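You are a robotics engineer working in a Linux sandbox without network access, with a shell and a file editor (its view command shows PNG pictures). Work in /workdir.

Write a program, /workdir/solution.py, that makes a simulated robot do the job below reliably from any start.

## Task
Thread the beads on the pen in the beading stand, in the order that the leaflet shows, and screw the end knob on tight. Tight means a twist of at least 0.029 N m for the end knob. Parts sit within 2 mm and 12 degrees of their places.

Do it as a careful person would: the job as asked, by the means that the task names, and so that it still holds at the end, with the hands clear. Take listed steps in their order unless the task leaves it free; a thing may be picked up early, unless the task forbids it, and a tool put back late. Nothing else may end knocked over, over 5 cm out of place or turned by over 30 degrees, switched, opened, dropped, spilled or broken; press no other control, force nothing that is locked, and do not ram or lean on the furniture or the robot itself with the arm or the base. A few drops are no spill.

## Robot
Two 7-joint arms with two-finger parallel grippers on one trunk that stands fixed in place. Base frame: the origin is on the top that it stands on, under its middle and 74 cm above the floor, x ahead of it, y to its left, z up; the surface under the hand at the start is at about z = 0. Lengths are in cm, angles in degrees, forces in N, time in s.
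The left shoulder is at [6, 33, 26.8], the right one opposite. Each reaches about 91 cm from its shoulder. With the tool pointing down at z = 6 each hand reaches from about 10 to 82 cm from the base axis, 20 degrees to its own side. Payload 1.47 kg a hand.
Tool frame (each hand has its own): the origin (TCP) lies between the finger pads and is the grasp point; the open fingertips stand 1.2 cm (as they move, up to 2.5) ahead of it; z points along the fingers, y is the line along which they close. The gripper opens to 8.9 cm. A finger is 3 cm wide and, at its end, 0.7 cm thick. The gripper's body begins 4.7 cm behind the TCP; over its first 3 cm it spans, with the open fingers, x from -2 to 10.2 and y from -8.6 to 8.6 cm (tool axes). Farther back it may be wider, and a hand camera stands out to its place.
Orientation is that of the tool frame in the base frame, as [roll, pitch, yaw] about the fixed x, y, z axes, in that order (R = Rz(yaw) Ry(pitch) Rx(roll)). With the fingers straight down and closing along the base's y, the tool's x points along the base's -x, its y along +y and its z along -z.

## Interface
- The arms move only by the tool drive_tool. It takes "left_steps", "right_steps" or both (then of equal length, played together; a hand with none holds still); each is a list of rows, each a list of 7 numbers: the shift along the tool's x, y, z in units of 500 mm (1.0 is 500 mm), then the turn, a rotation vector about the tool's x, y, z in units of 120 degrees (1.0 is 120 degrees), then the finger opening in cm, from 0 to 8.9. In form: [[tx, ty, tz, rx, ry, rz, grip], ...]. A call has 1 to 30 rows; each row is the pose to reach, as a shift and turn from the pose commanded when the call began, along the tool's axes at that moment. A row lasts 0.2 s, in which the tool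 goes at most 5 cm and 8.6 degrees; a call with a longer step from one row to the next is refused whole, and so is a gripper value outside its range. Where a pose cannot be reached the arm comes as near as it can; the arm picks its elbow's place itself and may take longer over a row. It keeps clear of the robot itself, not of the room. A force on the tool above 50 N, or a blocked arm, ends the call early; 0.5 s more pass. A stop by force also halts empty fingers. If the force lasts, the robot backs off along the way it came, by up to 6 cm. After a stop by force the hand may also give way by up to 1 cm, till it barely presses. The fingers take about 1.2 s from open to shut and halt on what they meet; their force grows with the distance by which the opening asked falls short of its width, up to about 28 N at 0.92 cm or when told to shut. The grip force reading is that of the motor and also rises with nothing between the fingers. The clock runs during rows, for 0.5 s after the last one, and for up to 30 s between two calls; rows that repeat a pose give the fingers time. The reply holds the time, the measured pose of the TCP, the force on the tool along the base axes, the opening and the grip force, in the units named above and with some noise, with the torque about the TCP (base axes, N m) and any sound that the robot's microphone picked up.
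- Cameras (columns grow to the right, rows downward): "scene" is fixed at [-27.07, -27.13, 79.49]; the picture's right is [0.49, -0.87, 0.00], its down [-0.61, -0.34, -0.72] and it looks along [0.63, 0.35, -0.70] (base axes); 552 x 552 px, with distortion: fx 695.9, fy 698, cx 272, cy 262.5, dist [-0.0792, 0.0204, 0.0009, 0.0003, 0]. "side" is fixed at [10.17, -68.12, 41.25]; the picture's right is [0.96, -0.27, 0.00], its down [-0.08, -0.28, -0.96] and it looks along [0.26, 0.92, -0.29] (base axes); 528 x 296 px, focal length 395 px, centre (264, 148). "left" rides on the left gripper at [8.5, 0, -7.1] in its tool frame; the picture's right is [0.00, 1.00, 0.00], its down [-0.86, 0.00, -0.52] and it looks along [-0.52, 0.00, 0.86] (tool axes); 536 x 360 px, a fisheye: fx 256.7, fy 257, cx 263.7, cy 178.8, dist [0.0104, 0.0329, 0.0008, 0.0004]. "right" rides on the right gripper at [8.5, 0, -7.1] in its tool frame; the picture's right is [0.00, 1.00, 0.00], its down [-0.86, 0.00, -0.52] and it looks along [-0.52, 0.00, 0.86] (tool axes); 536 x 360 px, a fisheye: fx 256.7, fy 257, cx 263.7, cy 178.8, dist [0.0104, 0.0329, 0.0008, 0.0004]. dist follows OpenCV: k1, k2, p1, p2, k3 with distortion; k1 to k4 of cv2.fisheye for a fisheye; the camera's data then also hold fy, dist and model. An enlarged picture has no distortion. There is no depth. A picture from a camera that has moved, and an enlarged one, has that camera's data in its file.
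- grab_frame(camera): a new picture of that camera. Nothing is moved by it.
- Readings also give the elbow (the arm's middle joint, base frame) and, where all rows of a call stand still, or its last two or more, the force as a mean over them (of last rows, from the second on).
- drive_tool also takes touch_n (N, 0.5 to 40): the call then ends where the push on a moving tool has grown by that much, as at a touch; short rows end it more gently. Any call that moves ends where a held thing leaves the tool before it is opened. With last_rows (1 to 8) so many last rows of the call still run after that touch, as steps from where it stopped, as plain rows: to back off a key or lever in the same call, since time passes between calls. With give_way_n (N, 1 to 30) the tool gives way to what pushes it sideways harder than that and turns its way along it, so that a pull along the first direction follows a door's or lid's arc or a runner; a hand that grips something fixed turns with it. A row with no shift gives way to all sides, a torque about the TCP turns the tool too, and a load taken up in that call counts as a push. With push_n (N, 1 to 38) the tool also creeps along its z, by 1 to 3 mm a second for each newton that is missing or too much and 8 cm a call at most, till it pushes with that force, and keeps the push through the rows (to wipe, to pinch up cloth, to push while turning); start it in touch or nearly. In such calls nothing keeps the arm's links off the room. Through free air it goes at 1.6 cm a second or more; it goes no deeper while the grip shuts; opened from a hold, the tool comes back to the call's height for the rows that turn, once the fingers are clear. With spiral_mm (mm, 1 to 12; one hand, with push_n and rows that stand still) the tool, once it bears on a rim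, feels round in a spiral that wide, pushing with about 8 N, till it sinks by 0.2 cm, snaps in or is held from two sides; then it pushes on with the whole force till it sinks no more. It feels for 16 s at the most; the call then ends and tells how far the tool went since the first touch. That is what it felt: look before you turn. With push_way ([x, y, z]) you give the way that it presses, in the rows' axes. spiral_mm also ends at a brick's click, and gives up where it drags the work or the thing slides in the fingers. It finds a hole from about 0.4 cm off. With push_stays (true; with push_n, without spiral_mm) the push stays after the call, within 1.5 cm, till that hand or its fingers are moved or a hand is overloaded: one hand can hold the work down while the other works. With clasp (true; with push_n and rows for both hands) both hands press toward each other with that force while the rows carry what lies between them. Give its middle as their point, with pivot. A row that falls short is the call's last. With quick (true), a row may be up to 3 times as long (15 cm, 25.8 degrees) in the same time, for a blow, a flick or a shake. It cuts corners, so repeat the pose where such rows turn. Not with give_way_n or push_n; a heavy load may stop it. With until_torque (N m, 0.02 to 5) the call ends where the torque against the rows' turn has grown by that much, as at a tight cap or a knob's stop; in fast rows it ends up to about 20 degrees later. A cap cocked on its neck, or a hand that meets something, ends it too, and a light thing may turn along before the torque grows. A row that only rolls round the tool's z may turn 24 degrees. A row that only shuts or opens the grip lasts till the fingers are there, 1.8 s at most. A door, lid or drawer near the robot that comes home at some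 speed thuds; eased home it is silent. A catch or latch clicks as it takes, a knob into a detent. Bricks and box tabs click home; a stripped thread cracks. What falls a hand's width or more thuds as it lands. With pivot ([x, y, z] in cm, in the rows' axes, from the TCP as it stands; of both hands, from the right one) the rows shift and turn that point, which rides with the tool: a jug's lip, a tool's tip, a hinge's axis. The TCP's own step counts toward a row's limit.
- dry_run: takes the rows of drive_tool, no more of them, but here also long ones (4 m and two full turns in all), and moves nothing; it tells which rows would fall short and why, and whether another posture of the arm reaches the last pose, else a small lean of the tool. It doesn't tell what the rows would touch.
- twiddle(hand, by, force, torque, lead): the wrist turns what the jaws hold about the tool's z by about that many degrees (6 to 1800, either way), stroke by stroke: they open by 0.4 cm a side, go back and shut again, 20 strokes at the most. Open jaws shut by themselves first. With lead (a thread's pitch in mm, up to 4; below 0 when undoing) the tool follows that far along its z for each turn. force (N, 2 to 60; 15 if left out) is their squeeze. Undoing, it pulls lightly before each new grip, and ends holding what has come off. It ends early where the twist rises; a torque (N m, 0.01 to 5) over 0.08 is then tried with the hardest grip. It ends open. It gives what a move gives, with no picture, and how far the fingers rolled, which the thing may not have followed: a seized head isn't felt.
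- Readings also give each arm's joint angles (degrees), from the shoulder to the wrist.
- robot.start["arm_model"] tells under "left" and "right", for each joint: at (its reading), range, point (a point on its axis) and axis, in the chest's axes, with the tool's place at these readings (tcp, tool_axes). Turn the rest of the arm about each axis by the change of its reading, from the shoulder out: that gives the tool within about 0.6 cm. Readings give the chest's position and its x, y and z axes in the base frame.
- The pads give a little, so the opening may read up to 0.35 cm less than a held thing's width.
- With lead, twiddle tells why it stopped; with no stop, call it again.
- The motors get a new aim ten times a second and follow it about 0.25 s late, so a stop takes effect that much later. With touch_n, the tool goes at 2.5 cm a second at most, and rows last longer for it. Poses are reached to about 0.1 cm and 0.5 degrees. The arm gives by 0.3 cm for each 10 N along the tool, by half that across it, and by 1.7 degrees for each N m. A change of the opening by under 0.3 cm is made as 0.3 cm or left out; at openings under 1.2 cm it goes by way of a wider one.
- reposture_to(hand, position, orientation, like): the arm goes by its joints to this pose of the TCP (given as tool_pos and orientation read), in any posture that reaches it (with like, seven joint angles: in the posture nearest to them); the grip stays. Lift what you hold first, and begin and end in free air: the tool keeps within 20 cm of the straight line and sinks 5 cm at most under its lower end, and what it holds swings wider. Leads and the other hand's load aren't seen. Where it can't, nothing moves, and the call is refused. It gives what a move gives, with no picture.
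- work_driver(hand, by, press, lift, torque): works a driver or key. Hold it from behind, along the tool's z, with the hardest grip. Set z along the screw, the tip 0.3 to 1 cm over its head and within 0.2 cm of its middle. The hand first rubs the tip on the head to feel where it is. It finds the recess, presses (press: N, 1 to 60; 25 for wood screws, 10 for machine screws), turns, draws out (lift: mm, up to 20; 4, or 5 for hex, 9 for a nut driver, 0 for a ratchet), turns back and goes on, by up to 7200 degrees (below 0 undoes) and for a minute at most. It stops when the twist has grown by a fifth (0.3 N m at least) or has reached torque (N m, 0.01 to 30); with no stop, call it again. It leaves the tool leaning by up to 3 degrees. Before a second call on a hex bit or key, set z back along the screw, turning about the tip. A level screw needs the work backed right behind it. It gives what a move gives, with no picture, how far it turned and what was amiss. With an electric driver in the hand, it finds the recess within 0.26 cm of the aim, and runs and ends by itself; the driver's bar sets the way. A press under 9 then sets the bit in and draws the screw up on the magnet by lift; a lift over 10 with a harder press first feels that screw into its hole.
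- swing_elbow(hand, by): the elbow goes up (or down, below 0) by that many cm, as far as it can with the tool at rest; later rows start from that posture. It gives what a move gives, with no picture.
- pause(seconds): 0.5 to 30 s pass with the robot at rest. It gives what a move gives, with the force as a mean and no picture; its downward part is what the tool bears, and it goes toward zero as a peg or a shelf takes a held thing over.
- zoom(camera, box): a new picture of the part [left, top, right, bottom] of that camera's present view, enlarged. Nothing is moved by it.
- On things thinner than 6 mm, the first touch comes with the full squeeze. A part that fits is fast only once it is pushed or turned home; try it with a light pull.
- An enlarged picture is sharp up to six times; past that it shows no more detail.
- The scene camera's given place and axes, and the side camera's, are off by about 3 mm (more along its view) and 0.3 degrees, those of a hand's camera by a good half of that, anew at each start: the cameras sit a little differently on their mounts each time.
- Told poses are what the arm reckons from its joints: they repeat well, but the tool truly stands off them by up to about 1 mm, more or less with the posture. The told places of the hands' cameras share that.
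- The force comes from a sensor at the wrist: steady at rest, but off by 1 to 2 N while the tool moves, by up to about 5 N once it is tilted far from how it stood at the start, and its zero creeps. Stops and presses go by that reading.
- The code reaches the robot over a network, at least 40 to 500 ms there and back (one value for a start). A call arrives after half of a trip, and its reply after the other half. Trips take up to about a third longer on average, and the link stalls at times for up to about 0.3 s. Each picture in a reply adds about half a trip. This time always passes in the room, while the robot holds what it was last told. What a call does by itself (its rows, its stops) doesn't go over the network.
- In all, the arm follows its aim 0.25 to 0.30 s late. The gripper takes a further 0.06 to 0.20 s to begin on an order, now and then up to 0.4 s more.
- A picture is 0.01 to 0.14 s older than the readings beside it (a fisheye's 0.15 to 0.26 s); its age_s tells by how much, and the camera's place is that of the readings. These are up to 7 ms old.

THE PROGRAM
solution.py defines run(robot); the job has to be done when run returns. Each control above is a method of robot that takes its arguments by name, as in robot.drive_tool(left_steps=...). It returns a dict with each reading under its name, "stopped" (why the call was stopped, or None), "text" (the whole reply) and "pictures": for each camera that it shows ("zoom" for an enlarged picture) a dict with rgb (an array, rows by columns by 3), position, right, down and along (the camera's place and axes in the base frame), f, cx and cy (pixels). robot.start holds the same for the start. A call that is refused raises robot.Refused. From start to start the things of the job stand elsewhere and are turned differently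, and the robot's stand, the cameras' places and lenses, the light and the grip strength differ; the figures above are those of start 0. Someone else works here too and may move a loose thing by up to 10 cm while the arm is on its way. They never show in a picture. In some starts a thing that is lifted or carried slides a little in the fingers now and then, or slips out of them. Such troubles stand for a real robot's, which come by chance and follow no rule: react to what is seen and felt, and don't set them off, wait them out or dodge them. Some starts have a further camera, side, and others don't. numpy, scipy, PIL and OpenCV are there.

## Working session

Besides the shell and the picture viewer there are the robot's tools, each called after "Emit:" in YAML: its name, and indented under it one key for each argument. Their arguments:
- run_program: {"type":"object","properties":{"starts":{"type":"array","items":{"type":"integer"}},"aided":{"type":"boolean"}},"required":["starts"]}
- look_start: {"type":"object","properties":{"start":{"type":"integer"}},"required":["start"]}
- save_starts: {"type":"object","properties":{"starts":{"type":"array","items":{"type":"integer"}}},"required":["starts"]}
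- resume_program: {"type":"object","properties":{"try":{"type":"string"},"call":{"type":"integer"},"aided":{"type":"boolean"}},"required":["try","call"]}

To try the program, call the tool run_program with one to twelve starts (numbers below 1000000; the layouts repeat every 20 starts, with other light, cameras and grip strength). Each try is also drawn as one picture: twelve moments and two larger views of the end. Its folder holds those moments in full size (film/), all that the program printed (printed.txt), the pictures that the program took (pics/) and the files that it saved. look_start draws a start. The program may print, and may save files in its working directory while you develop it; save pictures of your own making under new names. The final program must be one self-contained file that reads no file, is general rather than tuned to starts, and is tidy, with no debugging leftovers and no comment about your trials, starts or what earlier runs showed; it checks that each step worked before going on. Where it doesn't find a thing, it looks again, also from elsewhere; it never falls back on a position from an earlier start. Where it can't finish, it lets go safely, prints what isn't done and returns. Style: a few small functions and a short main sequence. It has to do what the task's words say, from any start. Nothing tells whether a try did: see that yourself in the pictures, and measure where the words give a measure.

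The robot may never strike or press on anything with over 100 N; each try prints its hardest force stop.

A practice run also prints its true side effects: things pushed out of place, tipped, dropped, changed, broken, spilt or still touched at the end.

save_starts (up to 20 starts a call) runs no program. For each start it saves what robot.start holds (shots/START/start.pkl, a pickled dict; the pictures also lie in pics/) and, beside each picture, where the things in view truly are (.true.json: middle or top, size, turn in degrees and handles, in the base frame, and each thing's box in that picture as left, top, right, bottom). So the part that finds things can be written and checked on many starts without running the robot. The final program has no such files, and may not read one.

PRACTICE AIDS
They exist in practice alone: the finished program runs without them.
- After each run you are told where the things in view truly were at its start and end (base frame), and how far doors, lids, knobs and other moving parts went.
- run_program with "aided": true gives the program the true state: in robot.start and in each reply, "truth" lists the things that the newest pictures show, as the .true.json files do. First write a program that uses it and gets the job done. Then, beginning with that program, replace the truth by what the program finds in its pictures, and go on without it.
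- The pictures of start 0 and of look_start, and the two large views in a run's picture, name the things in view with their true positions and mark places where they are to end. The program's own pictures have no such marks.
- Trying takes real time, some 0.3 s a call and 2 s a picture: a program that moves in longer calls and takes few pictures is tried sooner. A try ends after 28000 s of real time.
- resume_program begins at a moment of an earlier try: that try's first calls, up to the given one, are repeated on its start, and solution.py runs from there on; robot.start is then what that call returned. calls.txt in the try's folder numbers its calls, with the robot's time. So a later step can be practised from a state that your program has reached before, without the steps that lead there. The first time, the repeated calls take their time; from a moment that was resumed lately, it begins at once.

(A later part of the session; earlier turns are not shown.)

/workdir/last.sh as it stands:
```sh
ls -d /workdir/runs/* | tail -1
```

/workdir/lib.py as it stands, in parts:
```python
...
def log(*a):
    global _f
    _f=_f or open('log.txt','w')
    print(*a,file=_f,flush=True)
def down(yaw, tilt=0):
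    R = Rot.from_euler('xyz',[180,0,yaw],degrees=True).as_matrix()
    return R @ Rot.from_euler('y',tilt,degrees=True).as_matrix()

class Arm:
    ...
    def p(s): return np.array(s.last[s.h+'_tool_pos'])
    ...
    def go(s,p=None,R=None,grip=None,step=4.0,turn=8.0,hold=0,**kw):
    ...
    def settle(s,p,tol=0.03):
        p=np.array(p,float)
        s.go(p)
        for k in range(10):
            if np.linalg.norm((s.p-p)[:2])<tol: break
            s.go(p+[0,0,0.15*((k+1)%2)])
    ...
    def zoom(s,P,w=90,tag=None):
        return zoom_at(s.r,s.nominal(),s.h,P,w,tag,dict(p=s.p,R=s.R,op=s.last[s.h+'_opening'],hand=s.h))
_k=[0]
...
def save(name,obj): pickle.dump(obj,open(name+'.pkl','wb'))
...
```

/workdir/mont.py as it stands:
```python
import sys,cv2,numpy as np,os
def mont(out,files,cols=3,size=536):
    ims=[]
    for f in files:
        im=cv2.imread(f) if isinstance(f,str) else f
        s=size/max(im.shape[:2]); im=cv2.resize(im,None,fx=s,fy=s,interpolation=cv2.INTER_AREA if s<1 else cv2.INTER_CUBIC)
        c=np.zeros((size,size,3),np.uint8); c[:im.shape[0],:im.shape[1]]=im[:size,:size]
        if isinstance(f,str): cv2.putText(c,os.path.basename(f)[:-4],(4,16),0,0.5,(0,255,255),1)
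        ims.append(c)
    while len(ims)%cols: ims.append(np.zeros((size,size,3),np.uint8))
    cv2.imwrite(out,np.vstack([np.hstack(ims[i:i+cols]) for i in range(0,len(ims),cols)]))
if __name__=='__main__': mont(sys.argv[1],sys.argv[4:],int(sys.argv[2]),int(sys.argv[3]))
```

Emit:
run_program:
  starts: [0]
  aided: true

```text
start 0: the program ran to its end; ended at 416 s after 190 calls; force stops 0; side effects: none; picture: runs/007_start0/film.png
truly, at the start (base frame, cm): beadable pen middle [23.0, 22.5, 9.2], turned -90.0 degrees; disc bead middle [24.7, -1.2, 2.6], turned 107.0 degrees; spacer bead middle [16.6, 9.5, 2.5], turned 107.0 degrees; disc bead middle [21.6, -6.6, 2.6], turned 107.0 degrees; spacer bead middle [17.9, 5.4, 2.5], turned 107.0 degrees; glitter ball bead middle [22.3, 6.8, 3.1], turned 107.0 degrees; spacer bead middle [19.1, 1.4, 2.5], turned 107.0 degrees; disc bead middle [27.2, -9.2, 2.6], turned 107.0 degrees; spacer bead middle [20.4, -2.6, 2.5], turned 107.0 degrees; disc bead middle [22.8, -10.6, 2.6], turned 107.0 degrees; end knob middle [21.0, 10.8, 2.9], turned 107.0 degrees; beading leaflet middle [51.8, 26.1, 13.3], turned -96.0 degrees; barrel bead middle [26.0, -5.2, 2.9], turned 107.0 degrees; folded purple t-shirt middle [43.0, -28.0, 3.1], turned -89.0 degrees; beading stand middle [23.0, 22.5, 2.6], turned -90.0 degrees; folded purple t-shirt middle [44.0, -27.5, 1.0], turned -91.0 degrees
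truly, at the end (base frame, cm): beadable pen middle [23.0, 22.5, 9.2], turned -95.0 degrees; disc bead middle [23.0, 22.5, 9.8], turned 111.0 degrees; spacer bead middle [23.0, 22.4, 15.2], turned 106.0 degrees; disc bead middle [23.1, 22.5, 11.0], turned 115.0 degrees; spacer bead middle [23.0, 22.4, 14.0], turned 111.0 degrees; glitter ball bead middle [23.0, 22.4, 12.8], turned 106.0 degrees; spacer bead middle [23.1, 22.5, 11.6], turned 114.0 degrees; disc bead middle [23.0, 22.4, 14.6], turned 107.0 degrees; spacer bead middle [23.0, 22.4, 10.4], turned 97.0 degrees; disc bead middle [23.0, 22.4, 15.8], turned 30.0 degrees; end knob middle [23.1, 22.5, 16.9], turned 69.0 degrees; beading stand middle [23.0, 22.5, 2.6], turned -90.0 degrees; barrel bead middle [23.5, 2.8, 2.9], turned 107.0 degrees; beading leaflet middle [51.8, 26.1, 13.3], turned -96.0 degrees; bead board middle [21.9, 0.1, 1.3], turned -73.0 degrees; barrel bead middle [26.0, -5.2, 2.9], turned 107.0 degrees
```

```bash
cd /workdir; D=$(sh last.sh); grep -E "stopped in" $D/log.txt | cut -c7-120; sed -n '/CALLS/,$p' $D/log.txt | grep -E "CALLS|^right (go|twi)" | cut -c1-600;  python mont.py v/a.png 6 280 $D/z/*.png
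```

```text
go [23.   22.44 18.8 ] -> [23.01 22.45 19.23] [180.0, -0.1, 0.1] F [0.5, -0.3, 1.4] T [0.11, -0.01, 0.0] op 1.26 2
CALLS 165
right go [23.   22.44 18.8 ] -> [23.01 22.45 19.23] [180.0, -0.1, 0.1] F [0.5, -0.3, 1.4] T [0.11, -0.01, 0.0] op 1.26 27.8 t 231.9 stopped in row 12 (right hand): the force on the tool changed by as much as was asked; the commanded pose now lies on the row's line, as far along as the tool got [('stopped in row 12 (right hand)', "the force on the tool changed by as much as was asked; the commanded pose now lies on the row's line, as far along as the tool got")]
right twiddle -> [23.   22.49 19.15] [180.0, 0.3, -0.3] F [0.4, -0.3, 0.8] T [0.05, 0.06, 0.0] op 1.96 0.1 t 259.4  [('fingers rolled', 360.0), ('strokes', 3)]
right twiddle -> [23.01 22.42 19.04] [179.9, 0.4, -0.8] F [0.5, -0.4, 1.1] T [0.06, 0.07, 0.0] op 1.96 0.1 t 286.9  [('fingers rolled', 360.0), ('strokes', 3)]
right twiddle -> [23.12 22.47 19.  ] [179.5, 0.8, -1.0] F [0.5, 0.0, 0.9] T [0.01, 0.07, -0.01] op 1.96 0.1 t 314.6  [('fingers rolled', 360.0), ('strokes', 3)]
right twiddle -> [23.19 22.41 18.86] [179.6, 0.9, -1.1] F [0.6, -0.3, 1.0] T [0.05, 0.1, -0.01] op 1.96 0.1 t 342.3  [('fingers rolled', 360.0), ('strokes', 3)]
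right twiddle -> [23.16 22.47 18.82] [179.4, 1.0, -1.5] F [0.4, -0.5, 0.6] T [0.08, 0.06, -0.01] op 1.96 0.0 t 369.9  [('fingers rolled', 360.0), ('strokes', 3)]
right twiddle -> [23.25 22.52 18.72] [179.2, 1.1, -1.1] F [0.5, -0.4, 1.1] T [0.07, 0.09, -0.01] op 1.96 0.1 t 397.9  [('fingers rolled', 360.0), ('strokes', 3)]
right twiddle -> [23.17 22.47 18.67] [179.5, 1.4, 2.4] F [0.1, -0.6, 0.8] T [0.09, 0.02, 0.0] op 1.96 0.0 t 412.9 the twist at the wrist rose to the torque asked for [('fingers rolled', 51.0), ('strokes', 2)]
right go [23.17 22.47 18.67] -> [23.18 22.47 18.66] [179.5, 1.4, 2.4] F [0.1, -0.5, 0.8] T [0.08, 0.02, 0.0] op 3.15 0.0 t 414.5  
right go [23.   22.44 24.  ] -> [22.99 22.44 24.  ] [179.5, 1.4, 2.4] F [0.3, -0.4, 0.8] T [0.07, 0.05, 0.0] op 3.15 0.1 t 415.6  
```

View /workdir/v/a.png

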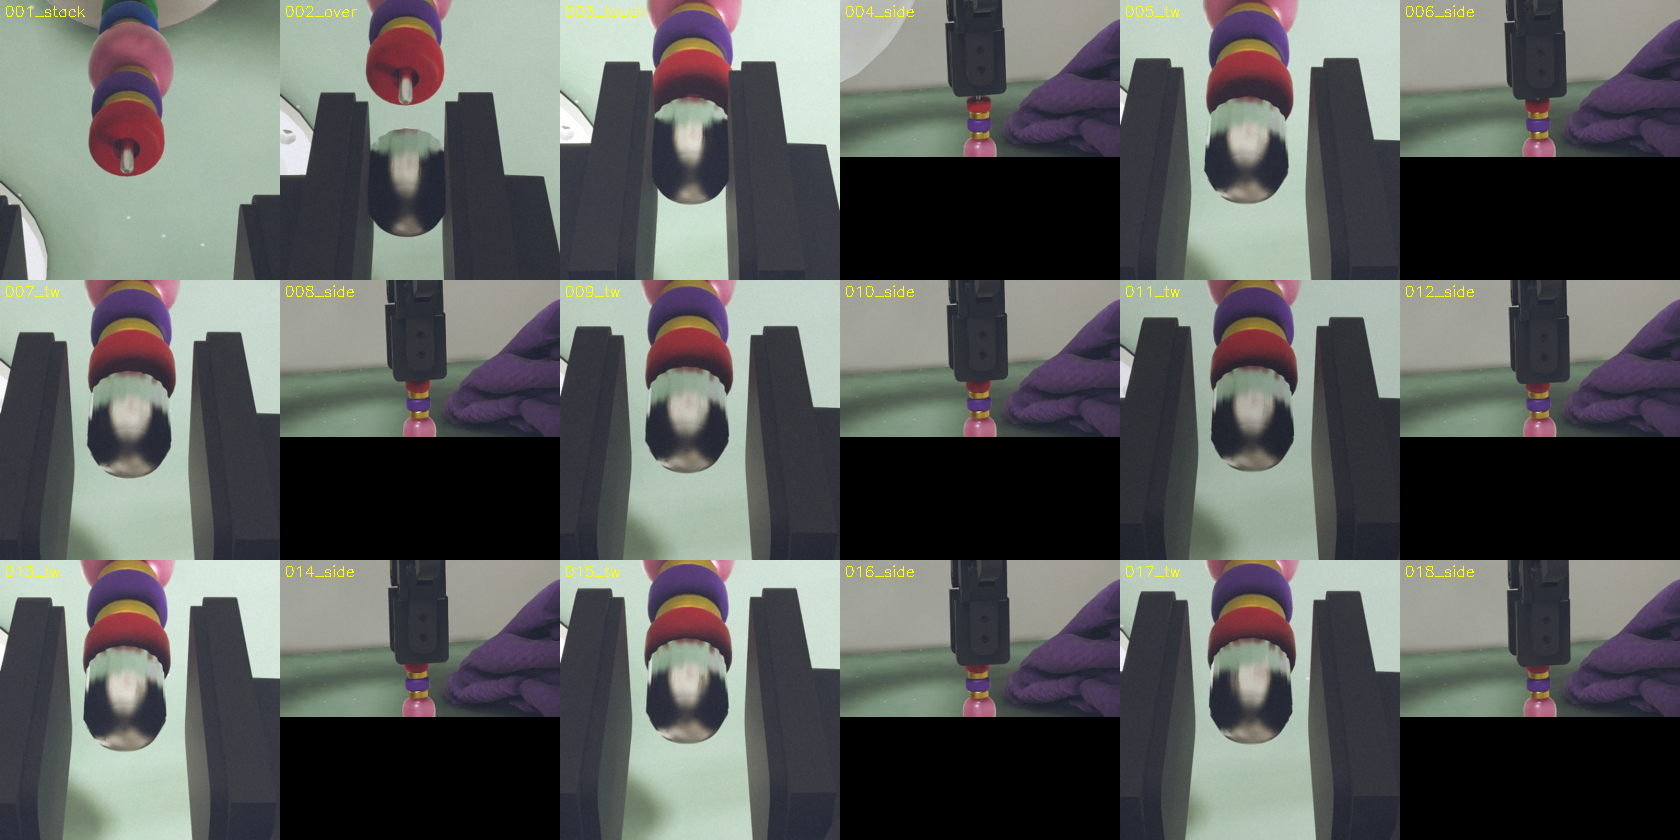

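```bash
cd /workdir; sed -n '164,188p' runs/007_start0/calls.txt | grep -v zoom; cat > solution.py <<'E'
import sys; sys.path.insert(0,'/workdir')
from lib import *
def run(robot):
    R=Arm(robot,'right')
    R.grip=2.2
    R.go([23,22.45,18.87],down(60))
    r=robot.pause(seconds=2); log('zero',r['right_wrist_torque'],r['right_force'])
    R.go(grip=0)
    for k in range(1,31):
        R.go([23,22.45,18.87-k*5/360*.06],down(60-5*k),hold=0)
        r=robot.pause(seconds=1); log('ANG',5*k,R.last['right_wrist_torque'],r['right_wrist_torque'],r['right_force'],[ (k,v) for k,v in r.items() if not k.startswith(('left','right','chest')) and k not in('text','pictures','truth','time','stopped')],[(t['name'][:9],t['yaw']) for t in R.last['truth'] if t['name'] in('beadable pen','end knob','beading stand')])
        if k%3==0:
            c=robot.grab_frame(camera='side'); log('TRUE',[(t['name'][:9],t['yaw'],t['centre']) for t in c['truth'] if t['name'] in('beadable pen','end knob','beading stand')])
    log(r['text'])
    R.go(grip=3.2); R.go([23,22.45,24])
E
```

```text
164 228.9 s drive_tool
165 231.9 s drive_tool
168 259.4 s twiddle
171 286.9 s twiddle
174 314.6 s twiddle
177 342.3 s twiddle
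180 369.9 s twiddle
183 397.9 s twiddle
186 412.9 s twiddle
```

Emit:
resume_program:
  try: "007_start0"
  call: 184
  aided: true

```text
start 0: the program ran to its end; ended at 482 s after 75 calls; force stops 0; side effects: none; picture: runs/008_start0/film.png
truly, at the start (base frame, cm): beadable pen middle [23.0, 22.5, 9.2], turned -90.0 degrees; disc bead middle [24.7, -1.2, 2.6], turned 107.0 degrees; spacer bead middle [16.6, 9.5, 2.5], turned 107.0 degrees; disc bead middle [21.6, -6.6, 2.6], turned 107.0 degrees; spacer bead middle [17.9, 5.4, 2.5], turned 107.0 degrees; glitter ball bead middle [22.3, 6.8, 3.1], turned 107.0 degrees; spacer bead middle [19.1, 1.4, 2.5], turned 107.0 degrees; disc bead middle [27.2, -9.2, 2.6], turned 107.0 degrees; spacer bead middle [20.4, -2.6, 2.5], turned 107.0 degrees; disc bead middle [22.8, -10.6, 2.6], turned 107.0 degrees; end knob middle [21.0, 10.8, 2.9], turned 107.0 degrees; beading leaflet middle [51.8, 26.1, 13.3], turned -96.0 degrees; barrel bead middle [26.0, -5.2, 2.9], turned 107.0 degrees; folded purple t-shirt middle [43.0, -28.0, 3.1], turned -89.0 degrees; beading stand middle [23.0, 22.5, 2.6], turned -90.0 degrees; folded purple t-shirt middle [44.0, -27.5, 1.0], turned -91.0 degrees
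truly, at the end (base frame, cm): beadable pen middle [23.1, 22.3, 9.2], turned -100.0 degrees; disc bead middle [23.1, 22.3, 9.8], turned 106.0 degrees; spacer bead middle [23.0, 22.3, 15.2], turned 81.0 degrees; disc bead middle [23.1, 22.3, 11.0], turned 106.0 degrees; spacer bead middle [23.0, 22.3, 14.0], turned 93.0 degrees; glitter ball bead middle [23.0, 22.3, 12.8], turned 91.0 degrees; spacer bead middle [23.1, 22.3, 11.6], turned 102.0 degrees; disc bead middle [23.0, 22.3, 14.6], turned 86.0 degrees; spacer bead middle [23.0, 22.3, 10.4], turned 91.0 degrees; disc bead middle [23.0, 22.3, 15.8], turned 2.0 degrees; end knob middle [23.1, 22.3, 16.9], turned -5.0 degrees; beading stand middle [23.1, 22.3, 2.6], turned -94.0 degrees; barrel bead middle [23.5, 2.8, 2.9], turned 107.0 degrees; bead board middle [21.9, 0.1, 1.3], turned -73.0 degrees; beading leaflet middle [51.8, 26.1, 13.3], turned -96.0 degrees; barrel bead middle [26.0, -5.2, 2.9], turned 107.0 degrees
```

```bash
cd /workdir; D=$(sh last.sh); grep -E "zero|ANG|TRUE" $D/log.txt | cut -c1-200; grep -E "sound|heard" $D/log.txt | cut -c1-300; tail -22 $D/log.txt | grep -v left | cut -c1-150
```

```text
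zero [0.09, 0.04, 0.0] [0.3, -0.6, 1.0]
ANG 5 [0.07, 0.08, 0.01] [0.08, 0.1, 0.01] [0.4, 0.2, 3.7] [] [('beadable ', -96.0), ('end knob', 107.0), ('beading s', -90.0)]
ANG 10 [0.1, 0.04, 0.01] [0.12, 0.08, 0.01] [0.2, -0.6, 3.5] [] [('beadable ', -96.0), ('end knob', 103.0), ('beading s', -90.0)]
ANG 15 [0.05, 0.05, 0.01] [0.06, 0.04, 0.01] [0.1, -0.3, 3.9] [] [('beadable ', -97.0), ('end knob', 98.0), ('beading s', -90.0)]
TRUE [('beadable ', -96.0, [23.0, 22.5, 9.2]), ('end knob', 98.0, [23.0, 22.5, 16.9]), ('beading s', -90.0, [23.0, 22.5, 2.6])]
ANG 20 [0.08, 0.12, 0.01] [0.06, 0.08, 0.0] [-0.2, -0.2, 3.8] [] [('beadable ', -97.0), ('end knob', 92.0), ('beading s', -90.0)]
ANG 25 [0.07, -0.01, 0.01] [0.08, 0.02, 0.0] [-0.1, -0.6, 4.0] [] [('beadable ', -97.0), ('end knob', 88.0), ('beading s', -90.0)]
ANG 30 [0.01, 0.04, 0.02] [0.04, 0.03, 0.01] [0.0, -0.3, 3.8] [] [('beadable ', -97.0), ('end knob', 83.0), ('beading s', -90.0)]
TRUE [('beadable ', -97.0, [23.0, 22.5, 9.2]), ('end knob', 83.0, [23.0, 22.5, 16.9]), ('beading s', -90.0, [23.0, 22.5, 2.6])]
ANG 35 [0.08, 0.03, 0.01] [0.09, 0.03, 0.01] [-0.1, -0.4, 3.5] [] [('beadable ', -97.0), ('end knob', 78.0), ('beading s', -90.0)]
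ANG 40 [0.04, 0.04, 0.02] [0.03, 0.06, 0.01] [0.2, 0.0, 4.3] [] [('beadable ', -97.0), ('end knob', 77.0), ('beading s', -90.0)]
ANG 45 [0.09, 0.05, -0.01] [0.07, 0.02, 0.0] [0.0, -0.2, 3.7] [] [('beadable ', -96.0), ('end knob', 79.0), ('beading s', -90.0)]
TRUE [('beadable ', -96.0, [23.0, 22.5, 9.2]), ('end knob', 79.0, [23.1, 22.5, 16.9]), ('beading s', -90.0, [23.0, 22.5, 2.6])]
ANG 50 [0.11, 0.06, 0.01] [0.11, 0.09, 0.01] [0.5, -0.3, 3.9] [] [('beadable ', -97.0), ('end knob', 76.0), ('beading s', -90.0)]
ANG 55 [0.06, 0.07, 0.01] [0.05, 0.05, 0.01] [0.1, -0.1, 3.8] [] [('beadable ', -97.0), ('end knob', 71.0), ('beading s', -90.0)]
ANG 60 [0.03, 0.02, 0.02] [0.09, 0.05, 0.01] [0.4, -0.4, 3.8] [] [('beadable ', -98.0), ('end knob', 66.0), ('beading s', -90.0)]
TRUE [('beadable ', -98.0, [23.0, 22.5, 9.2]), ('end knob', 66.0, [23.0, 22.5, 16.9]), ('beading s', -90.0, [23.0, 22.5, 2.6])]
ANG 65 [0.06, 0.03, 0.03] [0.05, 0.07, 0.03] [0.2, -0.1, 3.8] [] [('beadable ', -98.0), ('end knob', 61.0), ('beading s', -90.0)]
ANG 70 [0.02, 0.09, 0.03] [0.01, 0.06, 0.02] [0.3, 0.2, 4.3] [] [('beadable ', -99.0), ('end knob', 56.0), ('beading s', -90.0)]
ANG 75 [0.08, 0.04, 0.02] [0.11, 0.05, 0.01] [0.2, -0.4, 4.1] [] [('beadable ', -99.0), ('end knob', 52.0), ('beading s', -90.0)]
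TRUE [('beadable ', -99.0, [23.0, 22.5, 9.2]), ('end knob', 52.0, [23.0, 22.5, 16.9]), ('beading s', -90.0, [23.0, 22.5, 2.6])]
ANG 80 [0.13, 0.11, 0.03] [0.07, 0.09, 0.02] [0.1, 0.4, 4.1] [] [('beadable ', -100.0), ('end knob', 47.0), ('beading s', -90.0)]
ANG 85 [0.1, 0.07, 0.03] [0.12, 0.05, 0.03] [0.5, -0.4, 4.4] [] [('beadable ', -101.0), ('end knob', 42.0), ('beading s', -90.0)]
ANG 90 [0.13, 0.08, 0.04] [0.18, 0.09, 0.02] [0.0, 0.6, 3.9] [] [('beadable ', -102.0), ('end knob', 37.0), ('beading s', -90.0)]
TRUE [('beadable ', -101.0, [23.0, 22.5, 9.2]), ('end knob', 37.0, [23.0, 22.4, 16.9]), ('beading s', -90.0, [23.0, 22.5, 2.6])]
ANG 95 [0.07, 0.09, 0.05] [0.1, 0.1, 0.03] [0.3, 0.1, 4.5] [] [('beadable ', -102.0), ('end knob', 33.0), ('beading s', -90.0)]
ANG 100 [0.11, 0.05, 0.03] [0.07, 0.12, 0.02] [0.6, 0.2, 4.4] [] [('beadable ', -103.0), ('end knob', 28.0), ('beading s', -90.0)]
ANG 105 [0.1, 0.12, 0.05] [0.13, 0.1, 0.04] [-0.1, 0.9, 3.9] [] [('beadable ', -103.0), ('end knob', 23.0), ('beading s', -90.0)]
TRUE [('beadable ', -103.0, [23.0, 22.5, 9.2]), ('end knob', 23.0, [23.0, 22.4, 16.9]), ('beading s', -90.0, [23.0, 22.5, 2.6])]
ANG 110 [0.09, 0.1, 0.05] [0.08, 0.1, 0.04] [0.4, 0.4, 4.2] [] [('beadable ', -104.0), ('end knob', 19.0), ('beading s', -90.0)]
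ANG 115 [0.1, 0.07, 0.05] [0.1, 0.09, 0.04] [0.4, 0.3, 4.4] [] [('beadable ', -105.0), ('end knob', 14.0), ('beading s', -90.0)]
ANG 120 [0.1, 0.08, 0.07] [0.13, 0.12, 0.06] [0.1, 1.2, 3.6] [] [('beadable ', -106.0), ('end knob', 9.0), ('beading s', -90.0)]
TRUE [('beadable ', -105.0, [23.0, 22.5, 9.2]), ('end knob', 9.0, [23.0, 22.4, 16.9]), ('beading s', -90.0, [23.0, 22.5, 2.6])]
ANG 125 [0.12, 0.08, 0.05] [0.1, 0.05, 0.04] [-0.2, 0.7, 4.1] [] [('beadable ', -107.0), ('end knob', 5.0), ('beading s', -90.0)]
ANG 130 [0.11, 0.06, 0.06] [0.08, 0.06, 0.06] [0.9, 1.4, 4.1] [] [('beadable ', -108.0), ('end knob', 0.0), ('beading s', -91.0)]
ANG 135 [0.08, 0.11, 0.06] [0.07, 0.11, 0.06] [0.8, 0.9, 4.0] [] [('beadable ', -109.0), ('end knob', -5.0), ('beading s', -91.0)]
TRUE [('beadable ', -108.0, [23.0, 22.4, 9.2]), ('end knob', -5.0, [23.0, 22.4, 16.9]), ('beading s', -91.0, [23.0, 22.5, 2.6])]
ANG 140 [0.02, 0.15, 0.07] [0.02, 0.1, 0.05] [0.5, 1.2, 4.2] [] [('beadable ', -111.0), ('end knob', -10.0), ('beading s', -91.0)]
ANG 145 [0.1, 0.04, 0.07] [0.08, 0.09, 0.06] [2.2, 0.6, 3.9] [] [('beadable ', -113.0), ('end knob', -14.0), ('beading s', -93.0)]
ANG 150 [0.07, 0.1, 0.08] [0.08, 0.04, 0.07] [1.7, -1.1, 3.9] [] [('beadable ', -115.0), ('end knob', -19.0), ('beading s', -94.0)]
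TRUE [('beadable ', -114.0, [23.1, 22.3, 9.2]), ('end knob', -19.0, [23.1, 22.3, 16.9]), ('beading s', -94.0, [23.1, 22.3, 2.6])]
right_tool_pos: [23.06, 22.36, 18.85]
right_orientation: [-179.7, 0.0, -90.1]
right_force: [1.7, -1.1, 3.9]
right_mean force: [1.71, -0.97, 4.23]
right_wrist_torque: [0.08, 0.04, 0.07]
right_opening: 1.26
right_grasp_force: 27.7
right_joint angles: [69.0, 22.8, 4.8, 93.6, -2.4, 63.6, 164.6]
right_elbow: [11.41, -17.72, 51.8]
chest position: [-0.01, 0.0, 26.8]
chest axes: [[1.0, 0.0, 0.0], [0.0, 1.0, 0.0], [0.0, 0.0, 1.0]]
right go [23.01 22.44 18.85] -> [22.99 22.4  18.75] [-179.7, 0.0, -90.2] F [0.7, -0.4, 1.6] T [0.06, 0.11, 0.0] op 3.15 0.1 t 481.2  
right go [23.   22.45 24.  ] -> [22.98 22.44 23.89] [-179.7, 0.0, -90.1] F [0.5, -0.7, 1.4] T [0.11, 0.07, -0.01] op 3.15 0.0 t 482.4  
```

```bash
cd /workdir; cat > collect.py <<'E'
import sys; sys.path.insert(0,'/workdir')
from lib import *
import lib
SIDE={'left':1,'right':-1}
class H(Arm):
    def __init__(s,robot,h):
        super().__init__(robot,h); s.yaw=-180*SIDE[h]; s.tilt=0; s.sh=np.array([6,33*SIDE[h]])
    def path(s,ways,step=4.,turn=8.):
        out=[]; a=np.r_[s.cp,s.yaw,s.tilt]
        for b in ways:
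            b=np.array(b,float)
            n=int(max(1,np.ceil(np.linalg.norm(b[:3]-a[:3])/step),np.ceil(np.linalg.norm(b[3:]-a[3:])/turn)))
            out+=[a+(b-a)*k/n for k in range(1,n+1)]; a=b
        return out
    def row(s,q,grip):
        w=Rot.from_matrix(s.cR.T@down(q[3],q[4])).as_rotvec(degrees=True)
        if np.linalg.norm(w)<.01: w*=0
        return [float(x) for x in (*(s.cR.T@(q[:3]-s.cp)/50),*(w/120),grip)]
    def ok(s,ways):
        P=s.path(ways,60,60)
        t=s.r.dry_run(**{s.h+'_steps':[s.row(q,s.grip) for q in P]})['text']
        if 'every row' not in t: log('  dry',np.round(ways[-1],1),t[:150])
        return 'every row' in t
    def mv(s,p,yaw=None,tilt=0,grip=None,step=4.,**kw):
        yaw=s.yaw if yaw is None else yaw
        P=s.path([[*p,yaw,tilt]],step)
        if len(P)>20:
            for q in P[19::20]:
                if q is not P[-1]: s.go(q[:3],down(q[3],q[4]),grip,step)
        r=s.go(p,down(yaw,tilt),grip,step,**kw); s.yaw=yaw; s.tilt=tilt; return r
    def shot(s,tag):
        r=s.r.grab_frame(camera=s.h); c=dict(r['pictures'][s.h],p=s.p,R=s.R,truth=r['truth'],hand=s.h,op=s.last[s.h+'_opening'])
        lib._k[0]+=1; os.makedirs('z',exist_ok=True); save(f'z/{lib._k[0]:03d}_{tag}',c); cv2.imwrite(f'z/{lib._k[0]:03d}_{tag}.png',c['rgb'][:,:,::-1])
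        return r['truth']
    def yaws(s,P,avoid):
        az=np.degrees(np.arctan2(*(np.array(P[:2])-s.sh)[::-1])); out=[]
        for y in range(-240,241,15):
            if abs(y-az)>150: continue
            c=np.array(P[:2])+9*np.array([np.cos(np.radians(y)),np.sin(np.radians(y))])
            cl=min([f(c) for f in avoid]+[9])
            out.append((-cl+abs(y-az)/100,y))
        return [y for _,y in sorted(out)]
def find(T,name): return [t for t in T if t['name']==name]
def run(robot):
    L=H(robot,'left'); R=H(robot,'right')
    park=lambda A:(A.mv([*A.cp[:2],40]),A.mv([35,45*SIDE[A.h],40],-90*SIDE[A.h]))
    park(L); R.mv([*R.cp[:2],40])
    R.mv([29,5,40],170,-38); R.shot('leaf'); R.zoom([52,15,13],330,'leafz')
    R.mv([33,0,40],90); R.mv([33,0,40],0); T=R.shot('survey')
    pen=np.array(find(T,'beadable pen')[0]['centre']); lf=find(T,'beading leaflet')[0]
    order=[t for t in T if t['name'] in('disc bead','spacer bead','glitter ball bead','end knob')]
    log('ORDER',[(t['name'],t['centre']) for t in order])
    rr=min(np.linalg.norm(np.array(t['centre'][:2])-R.sh) for t in order); rl=np.linalg.norm(pen[:2]-L.sh)
    A=R
    if rl>rr: park(R); A=L
    log('HAND',A.h,rr,rl)
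    n=np.array([-np.sin(np.radians(lf['yaw'])),np.cos(np.radians(lf['yaw']))])
    bc=np.mean([t['centre'] for t in order],0)
    avoid=[lambda c:np.linalg.norm(c-pen[:2])-3, lambda c:(np.array(lf['centre'][:2])-c)@n-8, lambda c:np.linalg.norm(c-[2,0])-8, lambda c:np.linalg.norm(c-[6,33])-8,lambda c:np.linalg.norm(c-[6,-33])-8]
    def over(P,zs,av):
        for y in A.yaws(P,av):
            if A.ok([[*A.cp[:2],24,A.yaw,0],[P[0],P[1],24,y,0]]+[[P[0],P[1],z,y,0] for z in zs]): break
        else: log('NO YAW')
        A.mv([P[0],P[1],24],y); return y
    A.mv([30,A.cp[1]*.5,38],0); A.mv([bc[0],bc[1],26],0); A.shot('board'); A.zoom(bc,300,'boardz')
    for sy in (1,-1): A.zoom(A.p+A.R@[0,sy*4.6,2],100,'fingeropen')
    A.mv(A.cp,grip=3.2); A.zoom(A.p+A.R@[0,0,2],110,'finger')
    top=9.35; off=np.zeros(2)
    for i,t in enumerate(order):
        P=np.array(t['centre']); h=t['size'][2]; knob=t['name']=='end knob'
        near=lambda T,P:min(find(T,t['name']),key=lambda q:np.linalg.norm(np.array(q['centre'])-P))
        for k in range(3):
            over(P,[4],avoid); A.mv([P[0],P[1],12]); T=A.shot('atpart')
            now=[q for q in T if q['name'] in('disc bead','spacer bead','glitter ball bead','end knob')]
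            Q=np.array(now[i]['centre']) if len(now)==10 else np.array(near(T,P)['centre'])
            if np.linalg.norm(Q-P)<.3: P=Q; break
            log('MOVED part',i,P,Q); d=Q-P; P=Q; A.mv([*A.cp[:2],24]); T=A.shot('moved')
            now=[q for q in T if q['name'] in('disc bead','spacer bead','glitter ball bead','end knob')]
            if len(now)==10: order[i:]=now[i:]; P=np.array(now[i]['centre'])
        for sy in (-2.5,2.5):
            A.mv(np.r_[P[:2],8]+A.cR@[0,sy,0]); A.zoom(P,90,f'part{i}')
        A.mv([P[0],P[1],8]); A.settle([P[0],P[1],4.85 if knob else 4.0],.06); A.mv(A.cp,grip=0)
        A.zoom(P,90,f'grip{i}')
        def inhand(tag):
            q=near(A.last['truth'],A.p-[0,0,1.4]); log('INHAND',i,tag,A.R.T@(q['centre']-A.p),q['tilt'],A.last[A.h+'_opening'],A.last['stopped'] or '')
            return np.linalg.norm(q['centre']-A.p)<3.5
        inhand('grip'); A.mv([P[0],P[1],6],step=.5); inhand('6'); A.mv([P[0],P[1],24]); inhand('24')
        over(pen,[13],avoid[1:]); T=A.shot('atpen'); held=inhand('pen')
        q=np.array(find(T,'beadable pen')[0]['centre'])
        if np.linalg.norm(q-pen)>.3: log('MOVED pen',i,pen,q); pen[:]=q; over(pen,[13],avoid[1:])
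        pen[:]=q
        if not held:
            A.mv(A.cp,grip=3.2); robot.pause(seconds=3); A.mv([30,0,40]); A.shot('lost'); log('LOST',i); A.mv([*bc[:2],26]); continue
        for sy in (-3,3):
            A.mv(np.r_[pen[:2],22.5]+A.cR@[0,sy,0]); A.zoom([*pen[:2],16],100,f'rod{i}')
        A.mv([*pen[:2],21.5]); A.zoom([*pen[:2],18],100,f'over{i}'); inhand('over')
        for d in [(0,0),(.1,0),(-.1,0),(0,.1),(0,-.1),(.1,.1),(-.1,.1),(.1,-.1),(-.1,-.1),(.2,0),(-.2,0),(0,.2),(0,-.2)]:
            xy=pen[:2]+off+d
            A.settle([*xy,20.1 if knob else 19.4],.05)
            A.go([*xy,18.8 if knob else max(13.2,top+2.6)],step=.3,touch_n=2)
            if A.p[2]<(19.45 if knob else 18.3): off+=d; break
            log('MISS',i,A.p); A.go([*xy,20.3])
        A.zoom(A.p-[0,0,2],90,f'on{i}'); inhand('on')
        A.mv(A.cp,grip=3.2); A.mv([*A.cp[:2],22]); A.zoom([*pen[:2],top+h],90,f'after{i}');  A.mv([*A.cp[:2],24]); top+=h-.03*(h>.6)
E
cp collect.py solution.py
```

```text
(no output)
```

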